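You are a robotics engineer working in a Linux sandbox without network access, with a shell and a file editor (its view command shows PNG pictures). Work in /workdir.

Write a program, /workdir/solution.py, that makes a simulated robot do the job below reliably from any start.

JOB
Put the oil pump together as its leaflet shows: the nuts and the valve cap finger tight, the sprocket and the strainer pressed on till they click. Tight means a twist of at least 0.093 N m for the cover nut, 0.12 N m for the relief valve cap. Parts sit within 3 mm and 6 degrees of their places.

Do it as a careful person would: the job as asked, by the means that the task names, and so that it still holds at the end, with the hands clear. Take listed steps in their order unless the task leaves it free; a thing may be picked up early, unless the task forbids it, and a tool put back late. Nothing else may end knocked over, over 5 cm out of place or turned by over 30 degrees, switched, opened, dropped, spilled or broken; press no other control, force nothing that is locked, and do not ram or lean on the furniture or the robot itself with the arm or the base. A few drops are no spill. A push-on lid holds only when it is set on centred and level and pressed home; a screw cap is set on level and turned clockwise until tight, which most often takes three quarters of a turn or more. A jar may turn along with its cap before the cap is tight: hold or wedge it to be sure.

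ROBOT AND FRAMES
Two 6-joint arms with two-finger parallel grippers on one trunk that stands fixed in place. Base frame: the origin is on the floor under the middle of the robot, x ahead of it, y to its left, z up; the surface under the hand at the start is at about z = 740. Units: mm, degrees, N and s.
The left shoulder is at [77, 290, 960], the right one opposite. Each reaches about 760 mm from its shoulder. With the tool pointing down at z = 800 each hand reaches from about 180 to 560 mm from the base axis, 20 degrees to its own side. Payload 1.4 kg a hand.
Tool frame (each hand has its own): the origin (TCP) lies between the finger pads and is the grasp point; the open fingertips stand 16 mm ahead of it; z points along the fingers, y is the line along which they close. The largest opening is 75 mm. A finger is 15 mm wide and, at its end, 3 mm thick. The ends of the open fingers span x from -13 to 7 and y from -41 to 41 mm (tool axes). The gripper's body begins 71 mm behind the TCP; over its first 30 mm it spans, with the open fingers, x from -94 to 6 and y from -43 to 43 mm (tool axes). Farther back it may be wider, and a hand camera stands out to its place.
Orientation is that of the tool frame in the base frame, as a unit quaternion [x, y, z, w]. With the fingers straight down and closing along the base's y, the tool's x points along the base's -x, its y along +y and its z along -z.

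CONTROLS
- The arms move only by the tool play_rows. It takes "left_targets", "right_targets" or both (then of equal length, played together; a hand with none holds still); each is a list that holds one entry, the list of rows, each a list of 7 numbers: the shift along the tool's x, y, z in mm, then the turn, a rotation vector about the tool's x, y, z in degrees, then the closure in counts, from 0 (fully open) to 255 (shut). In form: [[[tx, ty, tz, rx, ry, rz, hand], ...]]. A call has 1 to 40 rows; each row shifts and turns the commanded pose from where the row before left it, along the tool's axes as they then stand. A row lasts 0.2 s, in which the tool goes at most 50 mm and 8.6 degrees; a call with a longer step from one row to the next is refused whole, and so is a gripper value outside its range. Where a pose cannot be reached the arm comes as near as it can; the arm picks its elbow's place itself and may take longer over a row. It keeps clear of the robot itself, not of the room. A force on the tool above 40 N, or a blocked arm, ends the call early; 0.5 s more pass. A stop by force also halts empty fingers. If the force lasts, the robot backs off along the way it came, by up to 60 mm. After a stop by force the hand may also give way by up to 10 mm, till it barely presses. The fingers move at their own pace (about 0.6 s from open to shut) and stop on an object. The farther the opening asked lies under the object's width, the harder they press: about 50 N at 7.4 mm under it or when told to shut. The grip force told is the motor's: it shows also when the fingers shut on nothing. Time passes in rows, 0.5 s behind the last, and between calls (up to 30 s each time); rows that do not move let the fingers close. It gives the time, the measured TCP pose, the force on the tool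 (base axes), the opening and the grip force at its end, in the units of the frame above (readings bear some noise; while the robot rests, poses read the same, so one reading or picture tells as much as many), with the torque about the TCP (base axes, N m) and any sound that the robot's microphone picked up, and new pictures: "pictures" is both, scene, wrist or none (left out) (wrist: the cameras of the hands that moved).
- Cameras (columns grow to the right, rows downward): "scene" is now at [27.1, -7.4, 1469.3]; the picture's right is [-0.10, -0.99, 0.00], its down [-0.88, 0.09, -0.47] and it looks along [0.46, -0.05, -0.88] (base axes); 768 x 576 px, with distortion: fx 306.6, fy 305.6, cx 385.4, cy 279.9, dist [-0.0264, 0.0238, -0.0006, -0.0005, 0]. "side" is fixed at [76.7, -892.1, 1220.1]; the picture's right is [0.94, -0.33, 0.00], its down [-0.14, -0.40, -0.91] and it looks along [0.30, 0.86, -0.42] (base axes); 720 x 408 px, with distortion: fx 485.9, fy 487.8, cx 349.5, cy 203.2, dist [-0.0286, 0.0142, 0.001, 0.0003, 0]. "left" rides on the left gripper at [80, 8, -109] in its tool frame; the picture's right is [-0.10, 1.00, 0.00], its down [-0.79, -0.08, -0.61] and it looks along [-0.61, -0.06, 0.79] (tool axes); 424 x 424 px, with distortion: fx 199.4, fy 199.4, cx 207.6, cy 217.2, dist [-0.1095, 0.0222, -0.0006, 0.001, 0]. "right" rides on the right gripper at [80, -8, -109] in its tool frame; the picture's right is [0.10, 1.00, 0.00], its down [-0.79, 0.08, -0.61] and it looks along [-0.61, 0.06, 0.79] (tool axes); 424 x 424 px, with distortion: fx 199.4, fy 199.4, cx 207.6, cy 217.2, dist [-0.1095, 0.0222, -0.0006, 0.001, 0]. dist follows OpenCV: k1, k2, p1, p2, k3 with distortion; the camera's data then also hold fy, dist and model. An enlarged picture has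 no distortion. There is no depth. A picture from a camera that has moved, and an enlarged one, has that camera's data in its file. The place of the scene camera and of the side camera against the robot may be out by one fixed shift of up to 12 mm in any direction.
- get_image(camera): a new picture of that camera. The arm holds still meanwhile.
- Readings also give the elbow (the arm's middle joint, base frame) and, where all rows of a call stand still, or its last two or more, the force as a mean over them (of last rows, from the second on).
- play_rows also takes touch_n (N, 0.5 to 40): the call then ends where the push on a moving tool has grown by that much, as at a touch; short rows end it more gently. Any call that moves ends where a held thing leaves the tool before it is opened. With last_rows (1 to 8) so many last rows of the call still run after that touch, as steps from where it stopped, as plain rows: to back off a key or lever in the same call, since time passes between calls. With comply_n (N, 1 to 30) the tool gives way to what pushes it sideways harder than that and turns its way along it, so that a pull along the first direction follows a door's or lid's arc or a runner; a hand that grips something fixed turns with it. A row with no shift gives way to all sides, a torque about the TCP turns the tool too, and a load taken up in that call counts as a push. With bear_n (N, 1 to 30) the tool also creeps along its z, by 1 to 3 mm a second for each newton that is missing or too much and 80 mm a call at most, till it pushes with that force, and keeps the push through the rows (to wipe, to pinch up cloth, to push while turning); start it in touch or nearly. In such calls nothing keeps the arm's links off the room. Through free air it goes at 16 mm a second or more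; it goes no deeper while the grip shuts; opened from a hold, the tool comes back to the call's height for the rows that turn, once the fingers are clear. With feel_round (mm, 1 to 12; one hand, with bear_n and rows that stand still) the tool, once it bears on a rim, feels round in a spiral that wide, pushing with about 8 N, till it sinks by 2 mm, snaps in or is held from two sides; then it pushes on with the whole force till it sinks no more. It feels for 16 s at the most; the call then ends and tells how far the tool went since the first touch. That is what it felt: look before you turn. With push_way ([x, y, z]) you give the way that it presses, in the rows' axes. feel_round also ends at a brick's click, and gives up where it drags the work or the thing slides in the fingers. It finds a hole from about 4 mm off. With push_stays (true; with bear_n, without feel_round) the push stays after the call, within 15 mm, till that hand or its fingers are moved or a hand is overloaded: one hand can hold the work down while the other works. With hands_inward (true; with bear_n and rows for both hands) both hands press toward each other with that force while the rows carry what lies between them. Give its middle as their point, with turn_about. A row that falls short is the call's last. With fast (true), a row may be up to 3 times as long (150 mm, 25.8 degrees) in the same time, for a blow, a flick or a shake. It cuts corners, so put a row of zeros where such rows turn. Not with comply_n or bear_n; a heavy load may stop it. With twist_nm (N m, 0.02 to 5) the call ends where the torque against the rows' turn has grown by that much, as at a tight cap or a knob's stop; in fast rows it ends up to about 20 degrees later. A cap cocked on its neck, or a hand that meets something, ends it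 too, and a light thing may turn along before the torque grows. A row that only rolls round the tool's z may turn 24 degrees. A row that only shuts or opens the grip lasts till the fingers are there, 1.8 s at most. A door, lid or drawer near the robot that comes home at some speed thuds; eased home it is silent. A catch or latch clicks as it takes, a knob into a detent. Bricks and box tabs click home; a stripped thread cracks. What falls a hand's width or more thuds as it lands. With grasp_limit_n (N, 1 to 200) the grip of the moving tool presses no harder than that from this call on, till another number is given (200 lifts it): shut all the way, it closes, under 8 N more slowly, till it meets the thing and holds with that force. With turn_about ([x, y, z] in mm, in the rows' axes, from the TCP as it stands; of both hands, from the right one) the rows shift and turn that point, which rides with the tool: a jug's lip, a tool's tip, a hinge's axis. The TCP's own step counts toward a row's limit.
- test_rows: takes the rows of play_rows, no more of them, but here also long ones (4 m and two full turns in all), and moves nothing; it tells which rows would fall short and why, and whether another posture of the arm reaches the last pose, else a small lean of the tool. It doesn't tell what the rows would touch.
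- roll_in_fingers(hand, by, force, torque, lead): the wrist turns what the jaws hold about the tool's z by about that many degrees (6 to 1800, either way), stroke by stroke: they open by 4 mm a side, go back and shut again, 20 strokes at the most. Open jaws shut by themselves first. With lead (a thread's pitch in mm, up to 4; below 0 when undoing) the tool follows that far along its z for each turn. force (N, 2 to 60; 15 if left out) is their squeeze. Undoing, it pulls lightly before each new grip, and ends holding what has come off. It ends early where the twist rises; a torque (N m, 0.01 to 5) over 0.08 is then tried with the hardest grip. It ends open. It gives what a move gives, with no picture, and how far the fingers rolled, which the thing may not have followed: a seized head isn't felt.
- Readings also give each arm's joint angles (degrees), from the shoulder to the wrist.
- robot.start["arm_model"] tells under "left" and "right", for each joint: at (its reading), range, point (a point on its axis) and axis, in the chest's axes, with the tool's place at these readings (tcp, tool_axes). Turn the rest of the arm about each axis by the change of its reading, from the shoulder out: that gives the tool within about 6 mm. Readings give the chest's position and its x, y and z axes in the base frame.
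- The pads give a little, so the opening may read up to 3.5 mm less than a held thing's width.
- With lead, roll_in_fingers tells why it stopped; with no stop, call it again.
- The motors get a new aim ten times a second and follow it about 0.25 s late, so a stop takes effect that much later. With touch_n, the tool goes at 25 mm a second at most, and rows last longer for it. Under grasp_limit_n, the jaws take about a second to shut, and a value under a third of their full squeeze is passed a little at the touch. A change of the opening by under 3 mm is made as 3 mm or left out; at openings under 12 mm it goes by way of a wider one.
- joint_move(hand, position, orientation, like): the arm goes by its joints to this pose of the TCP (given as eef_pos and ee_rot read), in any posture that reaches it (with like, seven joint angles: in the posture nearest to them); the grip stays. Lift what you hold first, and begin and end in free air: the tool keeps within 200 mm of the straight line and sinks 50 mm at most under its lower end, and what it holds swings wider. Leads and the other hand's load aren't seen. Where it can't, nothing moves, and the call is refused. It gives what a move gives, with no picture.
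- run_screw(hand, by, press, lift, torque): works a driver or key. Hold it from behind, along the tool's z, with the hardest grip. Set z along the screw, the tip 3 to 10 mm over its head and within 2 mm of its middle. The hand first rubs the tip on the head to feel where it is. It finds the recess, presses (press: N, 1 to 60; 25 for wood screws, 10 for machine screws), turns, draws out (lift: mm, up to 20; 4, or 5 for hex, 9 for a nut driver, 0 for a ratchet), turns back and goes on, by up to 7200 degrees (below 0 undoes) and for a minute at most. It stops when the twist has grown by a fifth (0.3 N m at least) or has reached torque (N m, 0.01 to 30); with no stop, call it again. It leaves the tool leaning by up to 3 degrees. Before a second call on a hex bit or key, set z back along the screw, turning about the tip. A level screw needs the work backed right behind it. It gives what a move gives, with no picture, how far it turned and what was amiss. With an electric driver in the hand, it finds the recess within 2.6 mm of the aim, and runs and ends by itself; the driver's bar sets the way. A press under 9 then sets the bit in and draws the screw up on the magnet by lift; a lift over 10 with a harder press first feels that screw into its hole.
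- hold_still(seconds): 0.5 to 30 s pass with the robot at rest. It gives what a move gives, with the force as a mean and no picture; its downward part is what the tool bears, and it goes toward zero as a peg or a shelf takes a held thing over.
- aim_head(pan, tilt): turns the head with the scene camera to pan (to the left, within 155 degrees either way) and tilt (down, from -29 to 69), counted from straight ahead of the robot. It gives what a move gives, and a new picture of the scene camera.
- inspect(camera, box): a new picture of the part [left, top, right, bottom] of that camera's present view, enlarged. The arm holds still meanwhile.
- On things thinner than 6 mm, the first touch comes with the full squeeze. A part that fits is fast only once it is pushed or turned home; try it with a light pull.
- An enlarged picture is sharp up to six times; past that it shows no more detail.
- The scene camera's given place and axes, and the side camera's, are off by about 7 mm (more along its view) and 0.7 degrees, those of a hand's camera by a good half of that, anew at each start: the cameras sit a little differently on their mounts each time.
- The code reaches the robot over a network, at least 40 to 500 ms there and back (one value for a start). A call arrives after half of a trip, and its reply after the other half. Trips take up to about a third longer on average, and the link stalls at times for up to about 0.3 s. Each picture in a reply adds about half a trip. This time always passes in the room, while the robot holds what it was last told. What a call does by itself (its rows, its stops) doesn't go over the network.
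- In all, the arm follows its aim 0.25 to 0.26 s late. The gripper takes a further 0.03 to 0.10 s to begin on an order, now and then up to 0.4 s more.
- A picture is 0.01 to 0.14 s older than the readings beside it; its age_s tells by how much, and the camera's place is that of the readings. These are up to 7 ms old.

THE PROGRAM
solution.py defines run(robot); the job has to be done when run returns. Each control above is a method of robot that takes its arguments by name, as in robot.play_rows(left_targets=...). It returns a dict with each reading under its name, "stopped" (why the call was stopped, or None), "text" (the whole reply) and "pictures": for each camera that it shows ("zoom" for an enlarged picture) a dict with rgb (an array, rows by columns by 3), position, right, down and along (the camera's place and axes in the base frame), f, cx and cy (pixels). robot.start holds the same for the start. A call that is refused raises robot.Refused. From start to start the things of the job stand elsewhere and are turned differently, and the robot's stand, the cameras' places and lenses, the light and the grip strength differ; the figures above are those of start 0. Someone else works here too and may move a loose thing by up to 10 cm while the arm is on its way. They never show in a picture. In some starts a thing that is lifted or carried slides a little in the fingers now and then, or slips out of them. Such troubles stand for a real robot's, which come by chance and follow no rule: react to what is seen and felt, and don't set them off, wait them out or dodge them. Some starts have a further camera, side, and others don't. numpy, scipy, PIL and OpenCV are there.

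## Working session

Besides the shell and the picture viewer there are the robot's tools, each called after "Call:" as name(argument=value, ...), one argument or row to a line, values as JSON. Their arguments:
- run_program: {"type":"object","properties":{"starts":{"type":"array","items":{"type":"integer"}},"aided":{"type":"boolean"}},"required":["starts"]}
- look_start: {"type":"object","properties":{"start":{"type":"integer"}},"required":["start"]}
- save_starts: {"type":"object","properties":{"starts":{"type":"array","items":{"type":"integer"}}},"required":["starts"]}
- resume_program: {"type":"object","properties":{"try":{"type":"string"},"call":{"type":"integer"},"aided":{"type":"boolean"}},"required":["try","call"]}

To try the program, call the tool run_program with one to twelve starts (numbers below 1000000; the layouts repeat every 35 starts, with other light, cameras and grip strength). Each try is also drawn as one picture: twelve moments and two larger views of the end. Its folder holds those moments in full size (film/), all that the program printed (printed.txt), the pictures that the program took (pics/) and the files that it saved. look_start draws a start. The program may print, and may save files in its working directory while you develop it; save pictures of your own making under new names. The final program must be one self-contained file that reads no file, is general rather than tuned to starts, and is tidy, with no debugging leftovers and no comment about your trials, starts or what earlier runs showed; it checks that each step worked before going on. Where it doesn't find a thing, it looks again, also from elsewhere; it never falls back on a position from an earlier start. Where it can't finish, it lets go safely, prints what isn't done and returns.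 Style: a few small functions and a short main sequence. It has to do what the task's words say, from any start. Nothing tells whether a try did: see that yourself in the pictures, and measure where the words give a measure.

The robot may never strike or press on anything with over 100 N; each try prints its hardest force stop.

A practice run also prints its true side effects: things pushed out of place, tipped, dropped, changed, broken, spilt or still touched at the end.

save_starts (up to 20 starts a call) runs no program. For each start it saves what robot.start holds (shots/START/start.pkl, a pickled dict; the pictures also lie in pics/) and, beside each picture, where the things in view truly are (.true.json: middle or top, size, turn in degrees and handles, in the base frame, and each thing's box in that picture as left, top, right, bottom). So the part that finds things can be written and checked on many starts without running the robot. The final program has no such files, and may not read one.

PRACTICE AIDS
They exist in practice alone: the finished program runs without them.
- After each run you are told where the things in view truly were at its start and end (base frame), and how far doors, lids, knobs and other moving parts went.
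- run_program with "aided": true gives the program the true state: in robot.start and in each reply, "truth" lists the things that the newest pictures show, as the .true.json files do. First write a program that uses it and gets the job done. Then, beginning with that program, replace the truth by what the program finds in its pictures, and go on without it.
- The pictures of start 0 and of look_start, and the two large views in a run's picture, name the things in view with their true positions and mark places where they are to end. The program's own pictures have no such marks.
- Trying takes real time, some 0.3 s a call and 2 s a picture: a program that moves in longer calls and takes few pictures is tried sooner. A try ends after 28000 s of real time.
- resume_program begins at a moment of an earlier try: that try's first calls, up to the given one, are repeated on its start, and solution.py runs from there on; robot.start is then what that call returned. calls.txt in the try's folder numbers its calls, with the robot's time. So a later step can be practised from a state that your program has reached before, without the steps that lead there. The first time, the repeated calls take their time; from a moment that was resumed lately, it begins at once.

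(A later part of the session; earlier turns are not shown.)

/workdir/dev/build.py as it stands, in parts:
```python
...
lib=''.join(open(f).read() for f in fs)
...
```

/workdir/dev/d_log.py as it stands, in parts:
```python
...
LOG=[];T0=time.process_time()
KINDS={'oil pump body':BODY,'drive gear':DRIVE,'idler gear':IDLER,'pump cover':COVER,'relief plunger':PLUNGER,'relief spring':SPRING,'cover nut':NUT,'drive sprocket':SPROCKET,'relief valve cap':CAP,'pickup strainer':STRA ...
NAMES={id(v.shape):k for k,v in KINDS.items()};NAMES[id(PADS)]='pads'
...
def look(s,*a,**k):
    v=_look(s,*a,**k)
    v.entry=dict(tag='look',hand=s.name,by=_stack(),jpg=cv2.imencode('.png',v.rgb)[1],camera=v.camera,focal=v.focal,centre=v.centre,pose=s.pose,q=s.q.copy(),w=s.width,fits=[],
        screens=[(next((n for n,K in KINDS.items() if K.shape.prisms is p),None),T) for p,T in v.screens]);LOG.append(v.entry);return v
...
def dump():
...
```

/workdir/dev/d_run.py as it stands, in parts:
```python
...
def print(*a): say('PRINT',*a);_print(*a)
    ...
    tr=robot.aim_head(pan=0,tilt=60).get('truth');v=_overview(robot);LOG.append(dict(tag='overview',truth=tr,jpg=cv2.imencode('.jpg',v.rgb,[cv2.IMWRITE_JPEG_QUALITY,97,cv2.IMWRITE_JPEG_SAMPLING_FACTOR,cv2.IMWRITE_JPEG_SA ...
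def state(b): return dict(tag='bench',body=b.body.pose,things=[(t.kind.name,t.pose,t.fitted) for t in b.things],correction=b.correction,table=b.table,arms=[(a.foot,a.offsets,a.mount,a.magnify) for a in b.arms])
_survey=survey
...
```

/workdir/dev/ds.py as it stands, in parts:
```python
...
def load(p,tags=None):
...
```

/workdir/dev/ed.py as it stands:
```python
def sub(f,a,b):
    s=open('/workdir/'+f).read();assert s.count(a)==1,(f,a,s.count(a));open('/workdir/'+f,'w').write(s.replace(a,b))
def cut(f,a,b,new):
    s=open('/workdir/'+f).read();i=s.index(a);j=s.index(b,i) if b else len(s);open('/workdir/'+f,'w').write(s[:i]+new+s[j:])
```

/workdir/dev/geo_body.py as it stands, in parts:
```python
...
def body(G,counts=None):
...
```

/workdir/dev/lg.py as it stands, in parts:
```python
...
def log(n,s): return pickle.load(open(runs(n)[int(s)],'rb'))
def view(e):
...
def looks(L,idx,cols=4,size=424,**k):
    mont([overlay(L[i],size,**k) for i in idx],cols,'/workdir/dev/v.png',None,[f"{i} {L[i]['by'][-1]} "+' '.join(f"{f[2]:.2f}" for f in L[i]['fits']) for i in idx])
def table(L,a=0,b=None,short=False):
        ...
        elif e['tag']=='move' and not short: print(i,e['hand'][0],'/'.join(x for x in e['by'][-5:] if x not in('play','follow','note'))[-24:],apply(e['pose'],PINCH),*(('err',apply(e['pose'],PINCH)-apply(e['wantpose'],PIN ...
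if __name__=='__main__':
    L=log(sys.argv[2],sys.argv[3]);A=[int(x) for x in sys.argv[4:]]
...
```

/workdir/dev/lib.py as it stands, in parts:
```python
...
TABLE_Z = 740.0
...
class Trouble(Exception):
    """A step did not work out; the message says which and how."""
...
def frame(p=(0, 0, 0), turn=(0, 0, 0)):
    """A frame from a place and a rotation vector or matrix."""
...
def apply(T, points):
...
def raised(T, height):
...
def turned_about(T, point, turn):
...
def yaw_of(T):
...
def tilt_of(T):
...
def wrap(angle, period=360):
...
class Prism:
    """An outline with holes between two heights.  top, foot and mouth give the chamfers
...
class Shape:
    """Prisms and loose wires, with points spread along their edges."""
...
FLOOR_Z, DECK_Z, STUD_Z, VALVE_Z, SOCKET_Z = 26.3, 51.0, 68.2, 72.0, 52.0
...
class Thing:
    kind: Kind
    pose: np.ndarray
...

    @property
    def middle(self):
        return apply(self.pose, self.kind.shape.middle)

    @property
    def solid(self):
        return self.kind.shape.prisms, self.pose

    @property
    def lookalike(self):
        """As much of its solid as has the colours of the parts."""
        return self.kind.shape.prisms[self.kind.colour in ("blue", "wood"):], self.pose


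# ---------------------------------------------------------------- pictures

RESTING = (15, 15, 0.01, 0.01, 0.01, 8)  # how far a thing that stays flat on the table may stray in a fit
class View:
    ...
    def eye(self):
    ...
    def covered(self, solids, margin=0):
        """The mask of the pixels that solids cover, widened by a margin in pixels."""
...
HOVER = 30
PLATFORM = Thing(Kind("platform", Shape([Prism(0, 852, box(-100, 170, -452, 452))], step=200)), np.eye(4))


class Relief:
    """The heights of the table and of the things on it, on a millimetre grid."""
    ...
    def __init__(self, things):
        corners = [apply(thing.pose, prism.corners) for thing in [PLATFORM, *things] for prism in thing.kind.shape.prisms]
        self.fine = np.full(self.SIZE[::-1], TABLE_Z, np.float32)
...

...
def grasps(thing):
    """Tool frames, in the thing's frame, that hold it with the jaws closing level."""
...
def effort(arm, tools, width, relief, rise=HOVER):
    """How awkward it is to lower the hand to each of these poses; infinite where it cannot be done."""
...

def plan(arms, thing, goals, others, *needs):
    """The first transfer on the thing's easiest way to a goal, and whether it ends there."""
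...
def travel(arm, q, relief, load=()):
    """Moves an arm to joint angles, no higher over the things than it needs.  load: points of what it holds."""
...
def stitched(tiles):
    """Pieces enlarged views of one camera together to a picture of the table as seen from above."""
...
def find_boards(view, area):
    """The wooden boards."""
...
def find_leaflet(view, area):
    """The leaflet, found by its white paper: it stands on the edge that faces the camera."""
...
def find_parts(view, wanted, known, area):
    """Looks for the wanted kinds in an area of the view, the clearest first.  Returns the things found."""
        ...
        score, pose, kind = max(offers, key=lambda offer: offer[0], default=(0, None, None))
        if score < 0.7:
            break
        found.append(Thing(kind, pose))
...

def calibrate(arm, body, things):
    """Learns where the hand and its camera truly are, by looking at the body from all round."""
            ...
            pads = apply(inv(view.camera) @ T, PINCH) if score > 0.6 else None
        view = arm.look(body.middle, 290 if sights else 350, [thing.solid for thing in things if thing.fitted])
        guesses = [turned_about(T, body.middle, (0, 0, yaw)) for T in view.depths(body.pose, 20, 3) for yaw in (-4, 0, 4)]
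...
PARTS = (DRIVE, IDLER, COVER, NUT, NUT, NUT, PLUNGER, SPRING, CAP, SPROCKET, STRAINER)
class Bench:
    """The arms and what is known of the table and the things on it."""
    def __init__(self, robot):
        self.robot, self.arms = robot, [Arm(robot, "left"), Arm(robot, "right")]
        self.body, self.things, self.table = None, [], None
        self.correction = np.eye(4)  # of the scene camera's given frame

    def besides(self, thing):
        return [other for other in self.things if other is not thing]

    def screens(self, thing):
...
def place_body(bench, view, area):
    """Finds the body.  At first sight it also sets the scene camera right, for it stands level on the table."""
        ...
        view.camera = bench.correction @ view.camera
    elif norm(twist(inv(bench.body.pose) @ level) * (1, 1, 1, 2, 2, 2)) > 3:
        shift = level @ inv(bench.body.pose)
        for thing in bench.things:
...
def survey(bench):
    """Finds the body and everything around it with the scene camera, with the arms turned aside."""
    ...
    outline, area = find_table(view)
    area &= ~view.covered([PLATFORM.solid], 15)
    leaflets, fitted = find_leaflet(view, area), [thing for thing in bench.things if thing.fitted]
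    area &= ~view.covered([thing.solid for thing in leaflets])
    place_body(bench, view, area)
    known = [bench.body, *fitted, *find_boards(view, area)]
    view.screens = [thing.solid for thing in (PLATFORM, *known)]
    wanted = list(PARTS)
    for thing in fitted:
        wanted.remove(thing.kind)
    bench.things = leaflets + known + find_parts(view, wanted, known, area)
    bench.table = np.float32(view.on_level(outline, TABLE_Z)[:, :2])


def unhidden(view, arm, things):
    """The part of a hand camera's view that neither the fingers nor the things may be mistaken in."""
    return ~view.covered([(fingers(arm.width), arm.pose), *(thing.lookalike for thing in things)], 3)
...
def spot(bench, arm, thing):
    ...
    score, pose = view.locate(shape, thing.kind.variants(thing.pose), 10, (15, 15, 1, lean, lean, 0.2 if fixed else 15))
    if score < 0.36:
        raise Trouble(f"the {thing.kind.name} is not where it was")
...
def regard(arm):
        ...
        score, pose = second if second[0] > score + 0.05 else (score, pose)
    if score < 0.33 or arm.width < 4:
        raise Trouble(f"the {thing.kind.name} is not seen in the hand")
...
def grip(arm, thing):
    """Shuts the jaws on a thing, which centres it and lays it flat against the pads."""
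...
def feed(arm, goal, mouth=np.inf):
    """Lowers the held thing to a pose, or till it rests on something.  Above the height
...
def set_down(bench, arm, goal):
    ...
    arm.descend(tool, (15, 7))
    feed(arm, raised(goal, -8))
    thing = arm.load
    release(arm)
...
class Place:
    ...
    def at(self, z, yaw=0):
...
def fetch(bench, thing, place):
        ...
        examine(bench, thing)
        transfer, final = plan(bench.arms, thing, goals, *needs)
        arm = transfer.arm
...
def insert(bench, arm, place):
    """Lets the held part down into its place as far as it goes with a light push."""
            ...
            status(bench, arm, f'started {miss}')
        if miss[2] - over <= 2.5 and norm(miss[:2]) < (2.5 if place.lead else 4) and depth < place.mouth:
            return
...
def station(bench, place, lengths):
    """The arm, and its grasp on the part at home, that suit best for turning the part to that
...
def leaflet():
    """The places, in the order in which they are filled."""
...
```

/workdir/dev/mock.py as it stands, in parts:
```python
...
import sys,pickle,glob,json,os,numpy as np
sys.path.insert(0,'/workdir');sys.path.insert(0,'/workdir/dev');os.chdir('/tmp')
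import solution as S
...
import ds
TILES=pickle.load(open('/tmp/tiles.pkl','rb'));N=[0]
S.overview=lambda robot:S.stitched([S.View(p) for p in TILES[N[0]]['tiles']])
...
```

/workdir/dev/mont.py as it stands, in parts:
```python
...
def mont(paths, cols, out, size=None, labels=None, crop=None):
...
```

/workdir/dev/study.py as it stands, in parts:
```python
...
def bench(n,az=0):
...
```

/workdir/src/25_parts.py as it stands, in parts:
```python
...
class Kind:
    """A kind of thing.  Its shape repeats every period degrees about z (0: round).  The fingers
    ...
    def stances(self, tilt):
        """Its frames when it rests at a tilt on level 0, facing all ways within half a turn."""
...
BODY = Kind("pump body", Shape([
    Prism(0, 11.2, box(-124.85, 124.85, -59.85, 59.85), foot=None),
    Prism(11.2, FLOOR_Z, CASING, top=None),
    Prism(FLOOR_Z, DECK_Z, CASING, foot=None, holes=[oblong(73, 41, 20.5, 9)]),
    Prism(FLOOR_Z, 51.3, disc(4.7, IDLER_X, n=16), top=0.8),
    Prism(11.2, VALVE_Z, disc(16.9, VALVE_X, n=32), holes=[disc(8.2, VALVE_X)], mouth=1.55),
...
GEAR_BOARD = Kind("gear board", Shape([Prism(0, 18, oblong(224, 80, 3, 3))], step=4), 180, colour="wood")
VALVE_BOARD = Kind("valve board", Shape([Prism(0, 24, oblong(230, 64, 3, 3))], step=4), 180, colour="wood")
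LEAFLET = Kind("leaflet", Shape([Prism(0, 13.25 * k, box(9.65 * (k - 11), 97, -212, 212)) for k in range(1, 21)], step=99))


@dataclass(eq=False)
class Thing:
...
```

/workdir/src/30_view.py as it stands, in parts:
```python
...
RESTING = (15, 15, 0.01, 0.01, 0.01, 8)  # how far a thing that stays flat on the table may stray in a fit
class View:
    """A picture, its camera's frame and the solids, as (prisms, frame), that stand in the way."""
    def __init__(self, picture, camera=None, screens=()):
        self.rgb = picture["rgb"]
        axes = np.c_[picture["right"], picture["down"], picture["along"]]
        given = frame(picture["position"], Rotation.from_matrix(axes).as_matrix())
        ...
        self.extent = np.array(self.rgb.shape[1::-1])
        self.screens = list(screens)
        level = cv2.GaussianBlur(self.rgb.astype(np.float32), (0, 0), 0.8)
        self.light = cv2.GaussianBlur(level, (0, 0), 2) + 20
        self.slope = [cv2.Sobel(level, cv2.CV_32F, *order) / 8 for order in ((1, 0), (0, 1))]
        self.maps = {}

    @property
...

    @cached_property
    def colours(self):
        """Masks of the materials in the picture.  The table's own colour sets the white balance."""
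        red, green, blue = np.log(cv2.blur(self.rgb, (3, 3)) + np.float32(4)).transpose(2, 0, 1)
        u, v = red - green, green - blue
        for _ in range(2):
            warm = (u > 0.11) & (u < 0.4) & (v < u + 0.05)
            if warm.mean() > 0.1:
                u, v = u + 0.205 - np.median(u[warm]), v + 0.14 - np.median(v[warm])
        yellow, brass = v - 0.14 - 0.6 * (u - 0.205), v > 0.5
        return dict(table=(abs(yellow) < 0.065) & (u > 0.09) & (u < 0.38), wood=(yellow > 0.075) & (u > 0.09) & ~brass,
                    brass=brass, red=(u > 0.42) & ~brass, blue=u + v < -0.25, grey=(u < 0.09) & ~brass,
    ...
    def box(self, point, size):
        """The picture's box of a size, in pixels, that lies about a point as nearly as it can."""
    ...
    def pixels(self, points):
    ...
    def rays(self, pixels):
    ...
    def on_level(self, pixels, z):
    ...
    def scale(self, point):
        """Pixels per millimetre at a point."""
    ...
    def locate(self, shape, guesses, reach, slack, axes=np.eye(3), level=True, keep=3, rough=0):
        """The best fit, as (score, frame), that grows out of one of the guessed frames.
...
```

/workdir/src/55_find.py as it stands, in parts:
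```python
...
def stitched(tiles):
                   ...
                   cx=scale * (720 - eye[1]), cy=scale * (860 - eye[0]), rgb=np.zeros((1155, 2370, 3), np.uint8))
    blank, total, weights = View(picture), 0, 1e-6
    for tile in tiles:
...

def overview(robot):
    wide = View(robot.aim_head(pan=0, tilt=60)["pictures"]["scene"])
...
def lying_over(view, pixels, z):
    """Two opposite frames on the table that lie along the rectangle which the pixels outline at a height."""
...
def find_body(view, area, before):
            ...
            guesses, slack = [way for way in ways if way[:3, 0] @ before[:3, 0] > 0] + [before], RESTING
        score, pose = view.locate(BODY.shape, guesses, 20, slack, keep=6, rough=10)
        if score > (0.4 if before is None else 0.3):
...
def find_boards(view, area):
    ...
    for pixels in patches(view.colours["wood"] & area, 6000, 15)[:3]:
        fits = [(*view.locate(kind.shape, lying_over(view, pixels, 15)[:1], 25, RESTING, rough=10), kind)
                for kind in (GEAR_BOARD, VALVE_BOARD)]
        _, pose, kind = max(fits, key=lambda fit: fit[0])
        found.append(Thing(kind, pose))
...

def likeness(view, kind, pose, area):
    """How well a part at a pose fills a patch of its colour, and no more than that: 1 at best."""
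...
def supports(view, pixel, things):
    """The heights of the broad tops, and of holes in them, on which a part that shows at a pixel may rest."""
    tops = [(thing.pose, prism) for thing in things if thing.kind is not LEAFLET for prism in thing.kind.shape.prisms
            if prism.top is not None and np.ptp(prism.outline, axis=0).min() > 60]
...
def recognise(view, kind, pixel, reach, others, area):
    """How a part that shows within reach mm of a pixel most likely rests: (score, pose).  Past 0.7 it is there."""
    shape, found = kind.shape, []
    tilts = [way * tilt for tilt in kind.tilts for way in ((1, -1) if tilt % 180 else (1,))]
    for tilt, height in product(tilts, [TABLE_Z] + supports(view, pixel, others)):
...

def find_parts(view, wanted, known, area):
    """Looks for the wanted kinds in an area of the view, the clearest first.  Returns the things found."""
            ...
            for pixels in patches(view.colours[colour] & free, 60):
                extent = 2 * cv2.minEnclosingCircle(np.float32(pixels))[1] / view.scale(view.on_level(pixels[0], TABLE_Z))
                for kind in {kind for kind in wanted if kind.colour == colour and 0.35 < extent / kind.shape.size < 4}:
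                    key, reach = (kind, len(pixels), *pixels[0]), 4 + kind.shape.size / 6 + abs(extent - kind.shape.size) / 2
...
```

View /workdir/start0/pics/000_side.png

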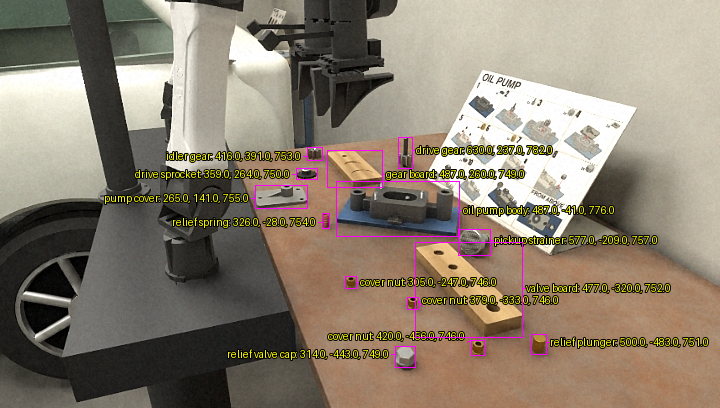

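```bash
cd /workdir/dev; cat > /tmp/e1.py <<'EOF'
import sys; sys.path.insert(0,'/workdir/dev')
from ed import *
V='src/30_view.py'
sub(V,'''        self.rgb = picture["rgb"]
''','''        self.picture, self.rgb = picture, picture["rgb"]
''')
sub(V,'''        self.screens = list(screens)
        level = cv2.GaussianBlur(self.rgb.astype(np.float32), (0, 0), 0.8)
        self.light = cv2.GaussianBlur(level, (0, 0), 2) + 20
        self.slope = [cv2.Sobel(level, cv2.CV_32F, *order) / 8 for order in ((1, 0), (0, 1))]
        self.maps = {}
''','''        self.screens, self.maps = list(screens), {}

    def crop(self, pixel, span):
        """The part of the view that covers span mm of the table about a pixel."""
        half = span / 2 * self.scale(self.on_level(pixel, TABLE_Z + 30))
        (x0, y0), (x1, y1) = np.clip([pixel - half, pixel + half], [(0, 0), (9, 9)], [self.extent - 9, self.extent]).astype(int)
        part = View({**self.picture, "rgb": self.rgb[y0:y1, x0:x1]}, self.camera, self.screens)
        part.focal, part.centre = self.focal, self.centre - (x0, y0)
        return part
''')
sub(V,'''    @cached_property
    def colours(self):''','''    @cached_property
    def light(self):
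        return cv2.GaussianBlur(self.rgb.astype(np.float32), (0, 0), 2.15) + 20

    @cached_property
    def slope(self):
        level = cv2.GaussianBlur(self.rgb.astype(np.float32), (0, 0), 0.8)
        return [cv2.Sobel(level, cv2.CV_32F, *order) / 8 for order in ((1, 0), (0, 1))]

    @cached_property
    def colours(self):''')
sub(V,'''        red, green, blue = np.log(cv2.blur(self.rgb, (3, 3)) + np.float32(4)).transpose(2, 0, 1)
        u, v = red - green, green - blue
''','''        red, green, blue = (np.log(channel + np.float32(4)) for channel in cv2.split(cv2.blur(self.rgb, (3, 3))))
        u, v = red - green, green - blue
''')
sub(V,'''        yellow, brass = v - 0.14 - 0.6 * (u - 0.205), v > 0.5
''','''        yellow, brass = v - 0.14 - 0.6 * (u - 0.205), v > np.where(green > np.log(253), 0.2, 0.5)
''')
F='src/55_find.py'
cut(F,'''    blank, total, weights = View(picture), 0, 1e-6''','''def overview''','''    whole = View(picture)
    for tile in tiles:
        corners = np.float32(box(0, 1, 0, 1) * tile.extent)
        warp = cv2.getPerspectiveTransform(corners, np.float32(whole.pixels(eye + tile.rays(corners) * 1000)))
        cv2.warpPerspective(tile.rgb, warp, whole.extent, whole.rgb, cv2.INTER_CUBIC, cv2.BORDER_TRANSPARENT)
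    return whole


''')
sub(F,'''        score, pose = view.locate(BODY.shape, guesses, 20, slack, keep=6, rough=10)''','''        score, pose = view.crop(pixels.mean(0), 460).locate(BODY.shape, guesses, 20, slack, keep=6, rough=10)''')
sub(F,'''        fits = [(*view.locate(kind.shape, lying_over(view, pixels, 15)[:1], 25, RESTING, rough=10), kind)
                for kind in (GEAR_BOARD, VALVE_BOARD)]
''','''        part, guesses = view.crop(pixels.mean(0), 360), lying_over(view, pixels, 15)[:1]
        fits = [(*part.locate(kind.shape, guesses, 25, RESTING, rough=10), kind) for kind in (GEAR_BOARD, VALVE_BOARD)]
''')
sub(F,'''def likeness(''','''def find_car(table):
    """The car, which is parked along the table's left edge."""
    corners = cv2.approxPolyDP(cv2.convexHull(table), 12, True)[:, 0]
    sides = corners - np.roll(corners, -1, 0)
    ways = np.degrees(np.arctan2(sides[:, 1], sides[:, 0]))
    k = np.argmin(abs(wrap(ways + 20)) + 360 * (norm(sides, axis=1) < 150))
    return Thing(CAR, frame((*corners[k] - sides[k], TABLE_Z), (0, 0, ways[k])))


def likeness(''')
sub(F,'''for thing in things if thing.kind is not LEAFLET for prism''','''for thing in things for prism''')
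cut(F,'''    shape, found = kind.shape, []
    tilts =''','''def find_parts''','''    shape, part, found = kind.shape, view.crop(pixel, 1.3 * kind.shape.size + 2 * reach + 10), []
    tilts = [way * tilt for tilt in kind.tilts for way in ((1, -1) if tilt % 180 else (1,))]
    for tilt, height in product(tilts, [TABLE_Z] + supports(view, pixel, others)):
        guesses = [frame(view.on_level(pixel, middle[2] + height) - middle) @ T
                   for T in kind.stances(tilt) for middle in [apply(T, shape.middle)]]
        lean, perched = 3 if tilt % 180 else 0.1, height > TABLE_Z
        slack = (15, 15, 1 + 1.5 * perched, lean, lean, 15)
        score, pose = part.locate(shape, guesses, reach, slack, keep=2)
        if lean > 1 and shape.size > 60:
            middle = apply(pose, shape.middle)
            guesses = [turned_about(pose, middle, (0, 0, yaw)) for yaw in (0, -4, 4, -8, 8)]
            score, pose = part.locate(shape, guesses, 4, slack, keep=2)
        found.append((score + likeness(view, kind, pose, area) - 0.04 * perched - abs(tilt) / 2000, pose))
    return max(found, key=lambda found: found[0])


''')
P='src/25_parts.py'
sub(P,'''LEAFLET = Kind("leaflet", Shape([Prism(0, 13.25 * k, box(9.65 * (k - 11), 97, -212, 212)) for k in range(1, 21)], step=99))
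''','''LEAFLET = Kind("leaflet", Shape([Prism(0, 13.25 * k, box(9.65 * (k - 11), 97, -212, 212)) for k in range(1, 21)], step=99))
CAR = Kind("car", Shape([Prism(0, z, box(-1500, x, y, 900)) for x, y, z in (
    (260, -5, 130), (260, 20, 230), (260, 55, 290), (80, 110, 760))], step=999))
''')
EOF
python3 /tmp/e1.py; grep -n "LEAFLET\|bench.things\|\.besides\|Relief(" ../src/*.py
```

```text
../src/25_parts.py:71:LEAFLET = Kind("leaflet", Shape([Prism(0, 13.25 * k, box(9.65 * (k - 11), 97, -212, 212)) for k in range(1, 21)], step=99))
../src/50_plan.py:124:    relief = Relief(others)
../src/55_find.py:83:        return [Thing(LEAFLET, frame((*middle, TABLE_Z), (0, 0, np.degrees(np.arctan2(inward[k, 1], inward[k, 0])))))]
../src/60_calibrate.py:51:    relief, sights, pads = Relief(things), [], None
../src/70_skills.py:21:        return [other.solid for other in self.besides(thing) if other.kind is not LEAFLET
../src/70_skills.py:27:                travel(arm, arm.parking, Relief(self.things))
../src/70_skills.py:33:        travel(arm, q, Relief(self.besides(arm.load)), carried)
../src/70_skills.py:44:        relief, offers = Relief(self.things), []
../src/70_skills.py:67:        for thing in bench.things:
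../src/70_skills.py:84:    leaflets, fitted = find_leaflet(view, area), [thing for thing in bench.things if thing.fitted]
../src/70_skills.py:92:    bench.things = leaflets + known + find_parts(view, wanted, known, area)
../src/70_skills.py:103:    points = [thing.middle[:2] + 50 * unit(thing.middle[:2]) for thing in bench.things if thing.kind.grip is None]
../src/70_skills.py:112:        view = arm.look(point, 260, [thing.solid for thing in bench.things])
../src/70_skills.py:113:        for thing in find_parts(view, [kind], bench.things, unhidden(view, arm, bench.things)):
../src/70_skills.py:114:            bench.things.append(thing)
../src/70_skills.py:121:    arm, others = bench.overlook(thing.middle, 170 + thing.kind.shape.size / 2), bench.besides(thing)
../src/70_skills.py:128:        if other.kind not in (BODY, LEAFLET) and not other.fitted:
../src/70_skills.py:214:    thing.origin, relief = thing.pose, Relief(bench.besides(thing))
../src/70_skills.py:278:    needs = bench.besides(thing), rise, (0, -40, -80) if place.lead else (0,)
../src/70_skills.py:294:    screens = [other.solid for other in bench.things if other.fitted or other is arm.load]
../src/70_skills.py:312:    relief = Relief(bench.besides(arm.load))
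../src/70_skills.py:320:    thing, relief = arm.load, Relief(bench.besides(arm.load))
../src/70_skills.py:403:    relief, best = Relief(bench.besides(place.part)), (np.inf,)
../src/70_skills.py:465:        drive = next(thing for thing in bench.things if thing.kind is DRIVE)
../src/70_skills.py:467:    loose = [thing for thing in bench.things if thing.kind is place.kind and not thing.fitted]
../src/90_main.py:25:            calibrate(arm, bench.body, bench.things)
```

```bash
cd /workdir/dev; cat > /tmp/e2.py <<'EOF'
import sys; sys.path.insert(0,'/workdir/dev')
from ed import *
K='src/70_skills.py';L='src/50_plan.py';P='src/25_parts.py';C='src/60_calibrate.py';M='src/90_main.py'
sub(L,'''PLATFORM = Thing(Kind("platform", Shape([Prism(0, 852, box(-100, 170, -452, 452))], step=200)), np.eye(4))
''','')
sub(P,'''        return self.kind.shape.prisms[self.kind.colour in ("blue", "wood"):], self.pose
''','''        return self.kind.shape.prisms[self.kind.colour in ("blue", "wood"):], self.pose


PLATFORM = Thing(Kind("platform", Shape([Prism(0, 852, box(-100, 170, -452, 452))], step=200)), np.eye(4))
''')
sub(L,'for thing in [PLATFORM, *things] for prism','for thing in things for prism')
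sub(L,'''def plan(arms, thing, goals, others, *needs):''','''def plan(arms, thing, goals, others, relief, *needs):''')
sub(L,'''    relief = Relief(others)
''','')
sub(C,'def calibrate(arm, body, things):','def calibrate(arm, body, relief, screens):')
sub(C,'relief, sights, pads = Relief(things), [], None','sights, pads = [], None')
sub(C,'[thing.solid for thing in things if thing.fitted])','screens)')
sub(M,'calibrate(arm, bench.body, bench.things)','calibrate(arm, bench.body, bench.relief(), [thing.solid for thing in bench.fitted])')
sub(K,'''        self.body, self.things, self.table = None, [], None
''','''        self.body, self.things, self.fixtures, self.table = None, [], [PLATFORM], None
''')
sub(K,'''    def besides(self, thing):
        return [other for other in self.things if other is not thing]
''','''    @property
    def fitted(self):
        return [thing for thing in self.things if thing.fitted]

    def besides(self, thing):
        return [other for other in self.things if other is not thing]

    def relief(self, without=None):
        return Relief(self.fixtures + self.besides(without))
''')
sub(K,''' if other.kind is not LEAFLET
                and norm(''','''
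                if norm(''')
sub(K,'travel(arm, arm.parking, Relief(self.things))','travel(arm, arm.parking, self.relief())')
sub(K,'Relief(self.besides(arm.load)), carried','self.relief(arm.load), carried')
sub(K,'relief, offers = Relief(self.things), []','relief, offers = self.relief(), []')
sub(K,'''        for thing in bench.things:
            if thing.fitted or thing is bench.body:
                thing.pose = shift @ thing.pose
''','''        for thing in bench.body, *bench.fitted:
            thing.pose = shift @ thing.pose
''')
cut(K,'''    area &= ~view.covered([PLATFORM.solid], 15)''','''def unhidden''','''    area &= ~view.covered([PLATFORM.solid], 15)
    leaflets = find_leaflet(view, area)
    area &= ~view.covered([thing.solid for thing in leaflets])
    place_body(bench, view, area)
    bench.table = np.float32(view.on_level(outline, TABLE_Z)[:, :2])
    bench.fixtures = [PLATFORM, find_car(bench.table), *leaflets]
    known = [bench.body, *bench.fitted, *find_boards(view, area)]
    view.screens = [thing.solid for thing in (PLATFORM, *known)]
    wanted = list(PARTS)
    for thing in bench.fitted:
        wanted.remove(thing.kind)
    bench.things = known + find_parts(view, wanted, known, area)


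''')
sub(K,'''    if score < 0.7:
        raise Trouble(f"the {thing.kind.name} is not where it was")''','''    if score < 0.55:
        raise Trouble(f"the {thing.kind.name} is not where it was")''')
sub(K,'''        if other.kind not in (BODY, LEAFLET) and not other.fitted:''','''        if other is not bench.body and not other.fitted and norm(other.middle - thing.middle) < 200:''')
sub(K,'''    if score < 0.36:''','''    if score < 0.28:''')
sub(K,'''    if score < 0.33 or arm.width < 4:''','''    if score < 0.24 or arm.width < 4:''')
sub(K,'thing.origin, relief = thing.pose, Relief(bench.besides(thing))','thing.origin, relief = thing.pose, bench.relief(thing)')
sub(K,'needs = bench.besides(thing), rise,','needs = rise,')
sub(K,'plan(bench.arms, thing, goals, *needs)','plan(bench.arms, thing, goals, bench.besides(thing), bench.relief(thing), *needs)')
sub(K,'    relief = Relief(bench.besides(arm.load))','    relief = bench.relief(arm.load)')
sub(K,'thing, relief = arm.load, Relief(bench.besides(arm.load))','thing, relief = arm.load, bench.relief(arm.load)')
sub(K,'relief, best = Relief(bench.besides(place.part)), (np.inf,)','relief, best = bench.relief(place.part), (np.inf,)')
sub(K,'(2.5 if place.lead else 4)','(2.5 if place.lead else 8)')
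sub(K,'''    feed(arm, raised(goal, -8))
''','''    feed(arm, raised(goal, -8), -np.inf)
''')
sub('dev/d_log.py',"cv2.imencode('.png',v.rgb)[1]","cv2.imencode('.jpg',v.rgb,[cv2.IMWRITE_JPEG_QUALITY,95,cv2.IMWRITE_JPEG_SAMPLING_FACTOR,cv2.IMWRITE_JPEG_SAMPLING_FACTOR_444])[1]")
sub('dev/d_run.py',"correction=b.correction,","fixtures=[(t.kind.name,t.pose) for t in b.fixtures],correction=b.correction,")
EOF
python3 /tmp/e2.py; python3 build.py d_log.py d_run.py
cat > sv1.py <<'EOF'
"""finder against truth on stored tiles"""
from lg import *
import time,resource
M=pickle.load(open('/tmp/tiles.pkl','rb'))
import lib
def dosurvey(n,v):
    class R: start=pickle.load(open(f'/workdir/shots/{n%35}/start.pkl','rb'))
    b=Bench(R);b.park=lambda *a:None
    for a in b.arms: a.play=lambda *a:None
    lib.overview=lambda r:v;survey(b);return b
def report(b,truth):
    tr={t['name']:t for t in truth};t=tr['oil pump body'];lev=b.body.pose
    W=frame((*t['centre'][:2],740),(0,0,yaw_of(lev)+wrap(t['yaw']-yaw_of(lev),180)))@inv(lev)
    for x in b.things[1:]:
        c=[t for t in truth if KINDS.get(t['name']) is x.kind];P=apply(W@x.pose,(0,0,x.kind.shape.middle[2]))
        t=min(c,key=lambda t:norm(P-t['centre']),default=dict(centre=[0,0,0],tilt=0));e=P-t['centre']
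        if norm(e)>6 or abs(tilt_of(x.pose)-t['tilt'])>6: print('    ',x.kind.name,e,'tilt %.0f/%d'%(tilt_of(x.pose),t['tilt']))
if __name__=='__main__':
    out={};ims=[]
    for s in list(map(int,sys.argv[1:])) or M:
        m=M[s];t=time.time();v=stitched([View(p) for p in m['tiles']]);b=dosurvey(s,v);car=b.fixtures[1].pose
        print(s,'found',sum(x.kind.grip is not None for x in b.things),'%.1fs'%(time.time()-t),'car',car[:2,3],'%.0f'%yaw_of(car),'mem',resource.getrusage(0).ru_maxrss//1024);report(b,m['truth'])
        out[s]=([(x.kind.name,x.pose) for x in b.things],[(x.kind.name,x.pose) for x in b.fixtures])
        im=v.rgb.copy();im[v.covered([(CAR.shape.prisms[:1],car)])]//=2;ims.append(cv2.resize(im,None,fx=.2,fy=.2,interpolation=cv2.INTER_AREA))
    pickle.dump(out,open('/tmp/benches.pkl','wb'));mont(ims,4,'/workdir/dev/v.png',None,[str(k) for k in out])
EOF
export OPENBLAS_NUM_THREADS=1; python3 sv1.py
```

```text
2 found 11 32.4s car [256.1 527.4] -0 mem 536
     drive gear [-9.3  1.3  3.4] tilt 94/108
26 found 7 22.6s car [571.3 133.9] -46 mem 541
     valve board [58.2 58.6 -0. ] tilt 0/0
0 found 11 47.2s car [187.6 506.7] 1 mem 567
1 found 11 28.3s car [193.1 492.7] 0 mem 567
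10 found 11 35.8s car [295.9 542.7] 1 mem 567
11 found 11 31.0s car [287.8 549.9] -0 mem 567
12 found 11 35.1s car [288.5 440.7] -0 mem 567
13 found 11 42.7s car [200.5 580.5] 0 mem 567
16 found 11 30.2s car [346.5 444.5] 0 mem 571
     valve board [ 626.5 -371.6  752. ] tilt 0/0
28 found 11 30.4s car [249.2 497.6] 1 mem 573
31 found 10 36.6s car [188.2 546.1] 0 mem 576
     sprocket [ 3.4  2.9 -4.8] tilt 29/37
     spring [ 1.2  7.1 -0.1] tilt 93/90
6 found 11 36.7s car [146.2 592.3] -0 mem 579
8 found 11 29.7s car [184.4 487.4] -0 mem 584
9 found 11 81.9s car [207.5 435.1] -0 mem 586
     drive gear [ 3.1  4.7 -8.3] tilt 0/0
```

View /workdir/dev/v.png

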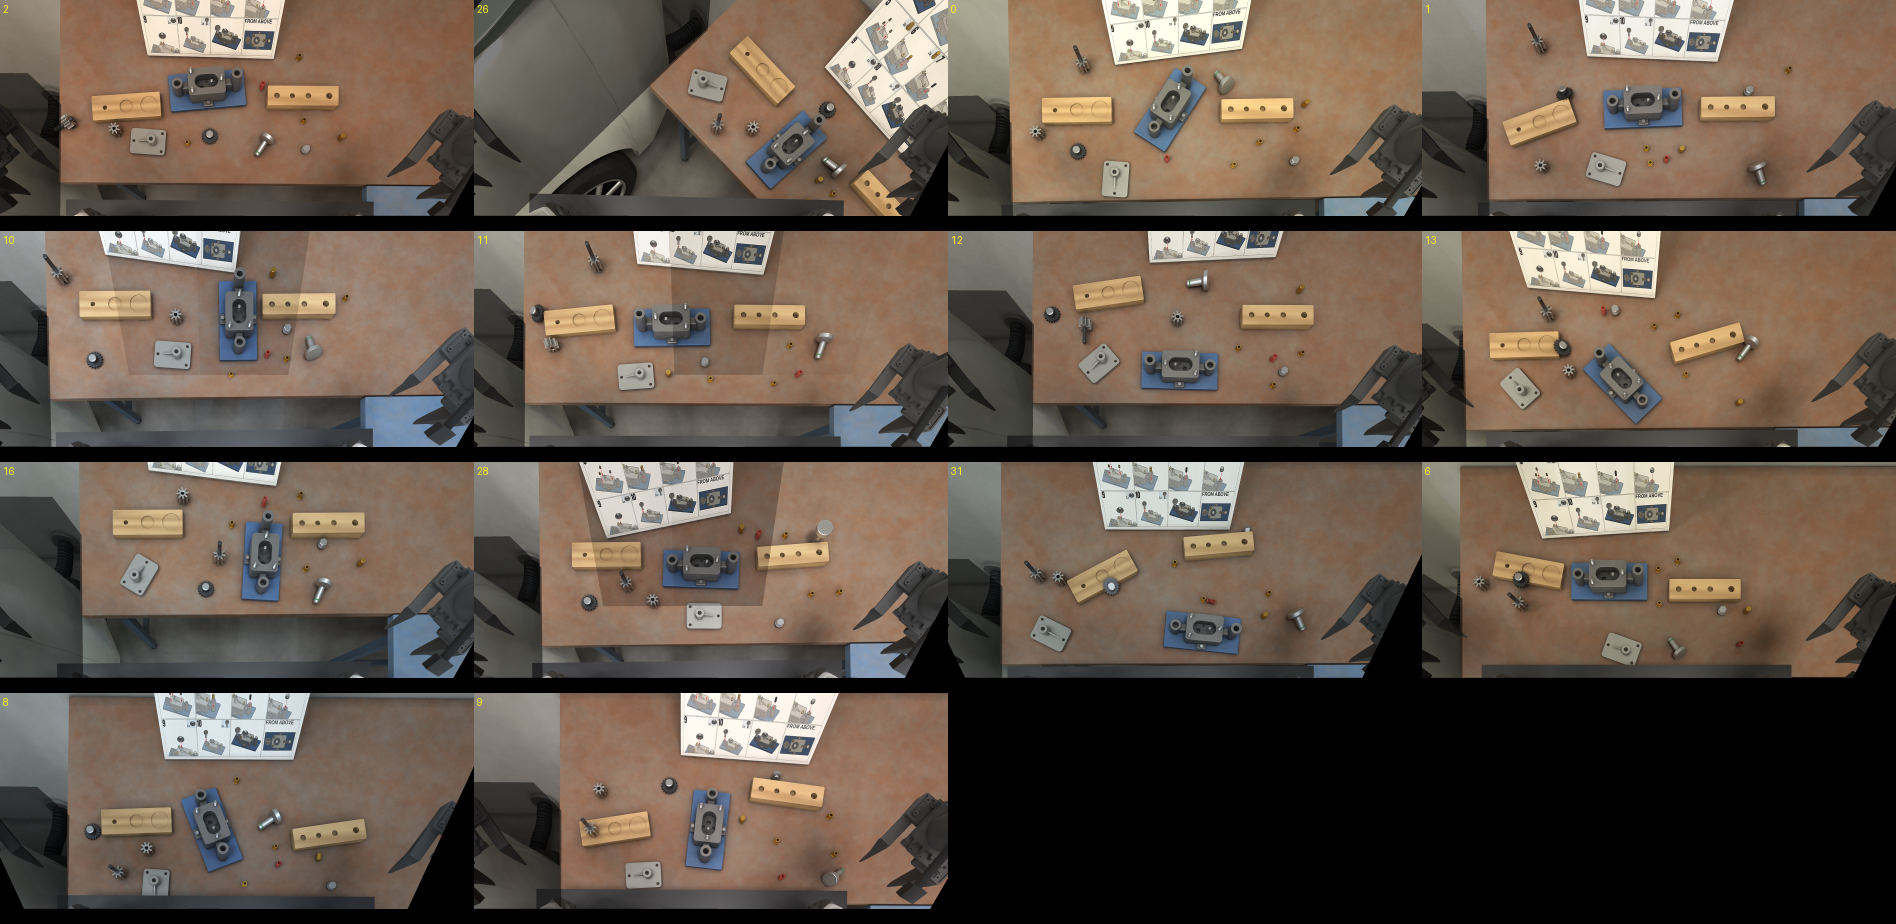

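```bash
cd /workdir/dev; export OPENBLAS_NUM_THREADS=1; cp v.png /tmp/v0.png; cp /tmp/benches.pkl /tmp/benches_all.pkl; python3 -m cProfile -o /tmp/p.prof sv1.py 31; python3 -c "
import pstats;pstats.Stats('/tmp/p.prof').sort_stats('cumtime').print_stats(22)" | cut -c1-150 | tail -28; cp /tmp/v0.png v.png; cp /tmp/benches_all.pkl /tmp/benches.pkl; uptime
```

```text
31 found 10 42.2s car [188.2 546.1] 0 mem 540
     sprocket [ 3.4  2.9 -4.8] tilt 29/37
     spring [ 1.2  7.1 -0.1] tilt 93/90
   Ordered by: cumulative time
   List reduced from 2788 to 22 due to restriction <22>

   ncalls  tottime  percall  cumtime  percall filename:lineno(function)
    540/1    0.006    0.000   43.313   43.313 {built-in method builtins.exec}
        1    0.009    0.009   43.313   43.313 sv1.py:1(<module>)
        1    0.000    0.000   42.118   42.118 sv1.py:6(dosurvey)
        1    0.001    0.001   42.114   42.114 /workdir/dev/lib.py:1174(survey)
        1    0.013    0.013   41.015   41.015 /workdir/dev/lib.py:1001(find_parts)
       54    0.023    0.000   37.136    0.688 /workdir/dev/lib.py:983(recognise)
      452    0.005    0.000   36.742    0.081 /workdir/dev/lib.py:499(locate)
      879    0.743    0.001   26.158    0.030 /workdir/dev/lib.py:470(fit)
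  1287975    0.148    0.000   25.982    0.000 {built-in method builtins.max}
     1321    0.004    0.000   25.814    0.020 /workdir/dev/lib.py:504(<genexpr>)
    10266    0.713    0.000   23.528    0.002 /workdir/dev/lib.py:408(trace)
   148382   13.943    0.000   17.576    0.000 /workdir/dev/lib.py:131(blocks)
    40464    0.301    0.000   15.799    0.000 /workdir/dev/lib.py:169(blocked)
      692    0.007    0.000   10.573    0.015 {built-in method builtins.sorted}
     4565    0.008    0.000   10.565    0.002 /workdir/dev/lib.py:502(<genexpr>)
     4113    2.032    0.000   10.557    0.003 /workdir/dev/lib.py:445(slide)
   784104    6.491    0.000    6.491    0.000 {method 'reduce' of 'numpy.ufunc' objects}
    10266    0.815    0.000    6.227    0.001 /workdir/dev/lib.py:195(seen)
     6153    1.099    0.000    5.766    0.001 /workdir/dev/lib.py:420(edges_near)
      129    3.622    0.028    3.622    0.028 {minEnclosingCircle}
    18459    0.413    0.000    3.174    0.000 /workdir/dev/lib.py:425(<genexpr>)
   350167    0.155    0.000    2.912    0.000 {method 'sum' of 'numpy.ndarray' objects}


 19:15:32 up  4:24,  0 users,  load average: 0.66, 0.72, 0.72
```

```bash
cd /workdir/dev; cat > /tmp/e3.py <<'EOF'
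import sys; sys.path.insert(0,'/workdir/dev')
from ed import *
F='src/55_find.py';V='src/30_view.py'
cut(F,'''    whole = View(picture)''','''def overview''','''    whole = View(picture)
    weights = np.zeros(whole.extent[::-1], np.float32)
    for tile in tiles:
        corners = np.float32(box(0, 1, 0, 1) * tile.extent)
        warp = cv2.getPerspectiveTransform(corners, np.float32(whole.pixels(eye + tile.rays(corners) * 1000)))
        weight = np.minimum.outer(*(np.bartlett(n) * n for n in tile.extent[::-1])).astype(np.float32) ** 2
        weight = cv2.warpPerspective(weight, warp, whole.extent)
        rgb = cv2.warpPerspective(tile.rgb, warp, whole.extent, None, cv2.INTER_CUBIC, cv2.BORDER_REPLICATE)
        whole.rgb[:] = cv2.blendLinear(whole.rgb, rgb, weights, weight)
        weights += weight
    return whole


''')
sub(F,'''                extent = 2 * cv2.minEnclosingCircle(np.float32(pixels))[1] / view.scale(view.on_level(pixels[0], TABLE_Z))
''','''                extent = 2 * cv2.minEnclosingCircle(cv2.convexHull(np.float32(view.on_level(pixels, TABLE_Z)[:, :2])))[1]
''')
sub(V,'''self.rgb[y0:y1, x0:x1]}, self.camera, self.screens)
        part.focal, part.centre = self.focal, self.centre - (x0, y0)
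''','''self.rgb[y0:y1, x0:x1]}, self.camera)
        part.focal, part.centre = self.focal, self.centre - (x0, y0)
        part.screens = [solid for solid in self.screens if part.covered([solid]).any()]
''')
EOF
python3 /tmp/e3.py; python3 build.py d_log.py d_run.py; export OPENBLAS_NUM_THREADS=1; python3 sv1.py; cat ../src/50_plan.py | sed -n 28,50p >/dev/null
```

```text
2 found 11 26.9s car [256.3 527.7] -0 mem 518
     drive gear [-9.2  1.5  3.3] tilt 94/108
26 found 7 18.2s car [572.6 133.2] -46 mem 544
     valve board [47.1 47.6 -0. ] tilt 0/0
0 found 11 34.3s car [187.6 506.7] 1 mem 568
1 found 11 26.5s car [194.5 493.4] 0 mem 568
10 found 11 22.7s car [295.9 542.7] 1 mem 568
11 found 11 21.0s car [287.8 550. ] -0 mem 568
12 found 11 19.7s car [287.7 440.5] -0 mem 568
13 found 11 23.2s car [200.5 580.7] 0 mem 576
16 found 11 18.1s car [345.2 443.9] 1 mem 576
     valve board [ 626.4 -371.3  752. ] tilt 0/0
28 found 11 17.6s car [249.1 497.5] 1 mem 576
31 found 10 20.2s car [188.2 546.2] 0 mem 586
     sprocket [ 3.4  2.9 -4.8] tilt 29/37
     spring [ 1.2  7.  -0.1] tilt 93/90
6 found 11 21.4s car [146.2 592.6] -0 mem 586
8 found 11 17.4s car [183.7 487.4] -0 mem 586
9 found 11 21.6s car [207.5 435. ] -0 mem 592
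     drive gear [ 3.1  4.6 -8.3] tilt 0/0
```

```bash
cd /workdir/dev; python3 - <<'EOF'
import json,glob
for n in (0,26):
    S={t['name']:t for f in glob.glob(f'/workdir/shots/{n}/pics/*.true.json') for t in json.load(open(f))['things']}
    for k,t in S.items():
        if k in('oil pump body','pickup strainer') or 'leaf' in k or 'size' not in t: print(n,t)
EOF
cat > study4.py <<'EOF'
from study import *
FIX={k.name:k for k in (PLATFORM.kind,CAR,LEAFLET)};BYNAME={k.name:k for k in KINDS.values()}
SEEN=pickle.load(open('/tmp/benches.pkl','rb'))
def seen(n):
    b=bench(n);b.things=[Thing(BYNAME[k],T) for k,T in SEEN[n][0]];b.body=b.things[0];b.fixtures=[Thing(FIX[k],T) for k,T in SEEN[n][1]];return b
def go(b,label,only=None):
    out=[]
    for place in leaflet():
        t=next((t for t in b.things if t.kind is place.kind and not t.fitted),None)
        if t is None: out.append('-');continue
        r='.'
        if only is None or only(t):
            goals=np.array([b.body.pose@place.at(place.release,yaw) for yaw in np.arange(0,360,place.period or 10)])
            rise=max(place.clear,DECK_Z)+20-place.release;t0=time.time();rel=b.relief(t)
            try: x,f=plan(b.arms,t,goals,b.besides(t),rel,rise,(0,-40,-80) if place.lead else (0,));r=f"{x.cost:.0f}{'' if f else '*'}"
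            except Trouble:
                c=min(effort(a,t.pose@grasps(t),t.kind.grip[2],rel).min() for a in b.arms);c0=min(effort(a,t.pose@grasps(t),t.kind.grip[2],Relief([])).min() for a in b.arms)
                r=f"NO[{t.kind.name} take {c:.0f} free {c0:.0f} at {t.pose[:2,3].round()} tilt {tilt_of(t.pose):.0f}]"
            if time.time()-t0>8: r+=f"({time.time()-t0:.0f}s)"
        t.pose=b.body.pose@place.at(place.home);t.fitted=True;place.part=t
        if place.lead and only is None:
            try: r+=f"/{station(b,place,(60,120,180))[2]}"
            except Trouble: r+='/NO'
        out.append(r)
    print(label,b.body.pose[:2,3].round(),' '.join(out),flush=True)
if __name__=='__main__':
    for n in list(map(int,sys.argv[2:])) or range(35):
        if sys.argv[1]=='a': go(seen(n) if n in SEEN else bench(n),f"{n}{'s'*(n in SEEN)}")
        elif n not in SEEN:
            for az in (90,180,270): go(bench(n,az),f'{n}+{az}',lambda t:tilt_of(t.pose)>5)
EOF
export OPENBLAS_NUM_THREADS=1; (python3 study4.py a $(seq 0 17) > /tmp/a1.txt &  python3 study4.py a $(seq 18 34) > /tmp/a2.txt; wait); cat /tmp/a1.txt /tmp/a2.txt
```

```text
0 {'name': 'oil pump body', 'centre': [487.0, -41.0, 776.0], 'size': [250.0, 120.0, 72.0], 'yaw': -34.0, 'tilt': 0, 'foot_top_z': [740.0, 812.0], 'box': [105, 160, 184, 250]}
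0 {'name': 'pickup strainer', 'centre': [577.0, -209.0, 757.0], 'size': [48.0, 48.0, 68.0], 'yaw': 86.0, 'tilt': 74, 'foot_top_z': [718.0, 797.0], 'box': [72, 244, 97, 265]}
26 {'name': 'oil pump body', 'centre': [348.0, -318.0, 776.0], 'size': [250.0, 120.0, 72.0], 'yaw': -47.0, 'tilt': 0, 'foot_top_z': [740.0, 812.0], 'box': [25, 118, 126, 252]}
26 {'name': 'pickup strainer', 'centre': [298.0, -464.0, 757.0], 'size': [48.0, 48.0, 68.0], 'yaw': 124.0, 'tilt': 74, 'foot_top_z': [717.0, 798.0], 'box': [-13, 177, 12, 194]}
26 {'name': 'oil pump leaflet', 'centre': [537.0, -653.0, 873.0], 'size': [420.0, 193.0, 265.0], 'yaw': -137.0, 'tilt': 0, 'foot_top_z': [740.0, 1005.0], 'box': [-13, 240, 80, 414]}
0s [486. -19.] 5 3 4 4/120 3/180 1/180 4 4 6/120 3 7
1s [483. -15.] 8 4 3 2/180 3/120 5/180 1 1 2/180 3 7
2s [557.  30.] NO[drive gear take inf free 1 at [459. 468.] tilt 94] 6 10 7/60 15*/60 11/120 5 5 5/120 5 8
3 [288. 322.] 1 1 1 1/180 10*/180 6/60 6 6 1/180 1 16*
4 [525. -72.] 7 7 3 5/120 2/180 1/180 7 14 10/60 6 7
5 [453.  38.] 2 2 2 6/120 3/180 1/180 5 5 8/120 1 11
6s [457.  95.] 1 1 2 2/180 9/180 6/180 2 2 2/120 1 16*
7 [513. -39.] 10 5 5 7/60 2/180 2/180 8 8 11/60 2 NO[strainer take 3 free 3 at [ 603. -302.] tilt 74]
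8s [394.  14.] 2 1 2 1/180 3/180 3/180 19* 1 4/180 1 7
9s [398. -58.] 3 1 2 1/180 1/180 1/180 1 1 NO[valve cap take 1 free 1 at [ 560. -279.] tilt 105]/180 3 14
10s [542. -70.] 9 8 5 7/60 5/120 1/180 9 8 13/60 7 7
11s [533.  60.] 12 19* 4 2/120 5/120 8/60 2 11 2/120 27 13
12s [390. -51.] 10 4 2 1/180 1/180 1/180 7 1 1/180 2 NO[strainer take inf free inf at [681. -77.] tilt 75]
13s [346.  51.] 2 1 1 2/180 3/180 3/180 4 3 5/180 2 NO[strainer take inf free 1 at [ 423. -327.] tilt 75]
14 [545.  92.] 3 3 4 5/120 3/120 1/180 6 6 8/60 3 9
15 [546.  66.] 3 4 5 6/120 5/60 6/120 5 5 6/60 2 11
16s [ 518. -150.] 3 NO[idler gear take inf free 10 at [724. 107.] tilt 0] 10 12/120 1/180 NO[nut take inf free 9 at [ 738. -277.] tilt 0]/180 5 NO[spring take inf free 6 at [ 708. -157.] tilt 0] 7/60 2 10
17 [430. -66.] 3 1 1 1/180 3/120 1/180 1 1 1/180 3 7
18 [546.  57.] 3 4 6 8/60 3/60 2/120 5 5 7/60 4 NO[strainer take 2 free 2 at [ 576. -353.] tilt 74]
19 [431. -23.] 2 2 2 3/180 3/180 1/180 1 2 1/180 4 8
20 [ 457. -142.] 7 3 11* 1/180 11/180 1/180 1 1 5/180 7 7
21 [434.  40.] 8 4 2 1/180 2/120 5/180 1 1 1/180 2 NO[strainer take inf free 0 at [ 439. -155.] tilt 74]
22 [466.  77.] 4 1 1 2/180 1/180 1/180 5 3 10/120 8 10
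23 [360.   4.] 5 1 1 1/180 2/180 2/180 1 3 2/180 2 9
24 [473.   7.] 3 2 3 1/180 3/120 6/60 2 1 1/180 3 7
25 [384. -61.] 3 1 2 7/180 5/180 1/180 1 3 1/180 2 7
26s [ 354. -315.] 1 1 5 1/180 - - 1 - - 1 NO[strainer take inf free 0 at [ 325. -439.] tilt 74]
27 [401. 133.] 1 1 1 7/180 NO[nut take inf free 0 at [345. -48.] tilt 0]/180 2/180 1 8 3/180 2 6
28s [498. -36.] 4 3 3 2/180 6/60 3/120 5 3 2/180 4 5
29 [452. -24.] 3 3 2 1/180 2/120 1/180 2 1 1/180 2 7
30 [411. -63.] 5 2 4 1/180 1/180 1/180 2 3 6/180 3 19*
31s [ 293. -128.] 2 2 2 5/180 3/180 1/180 1 14 - 2 7
32 [460.  36.] 2 2 2 3/120 2/180 3/180 1 6 5/180 1 7
33 [350.   1.] 5 3 1 1/180 1/180 1/180 1 3 1/180 1 22*
34 [393.   6.] 3 1 2 1/180 1/180 1/180 3 1 3/180 2 7
```

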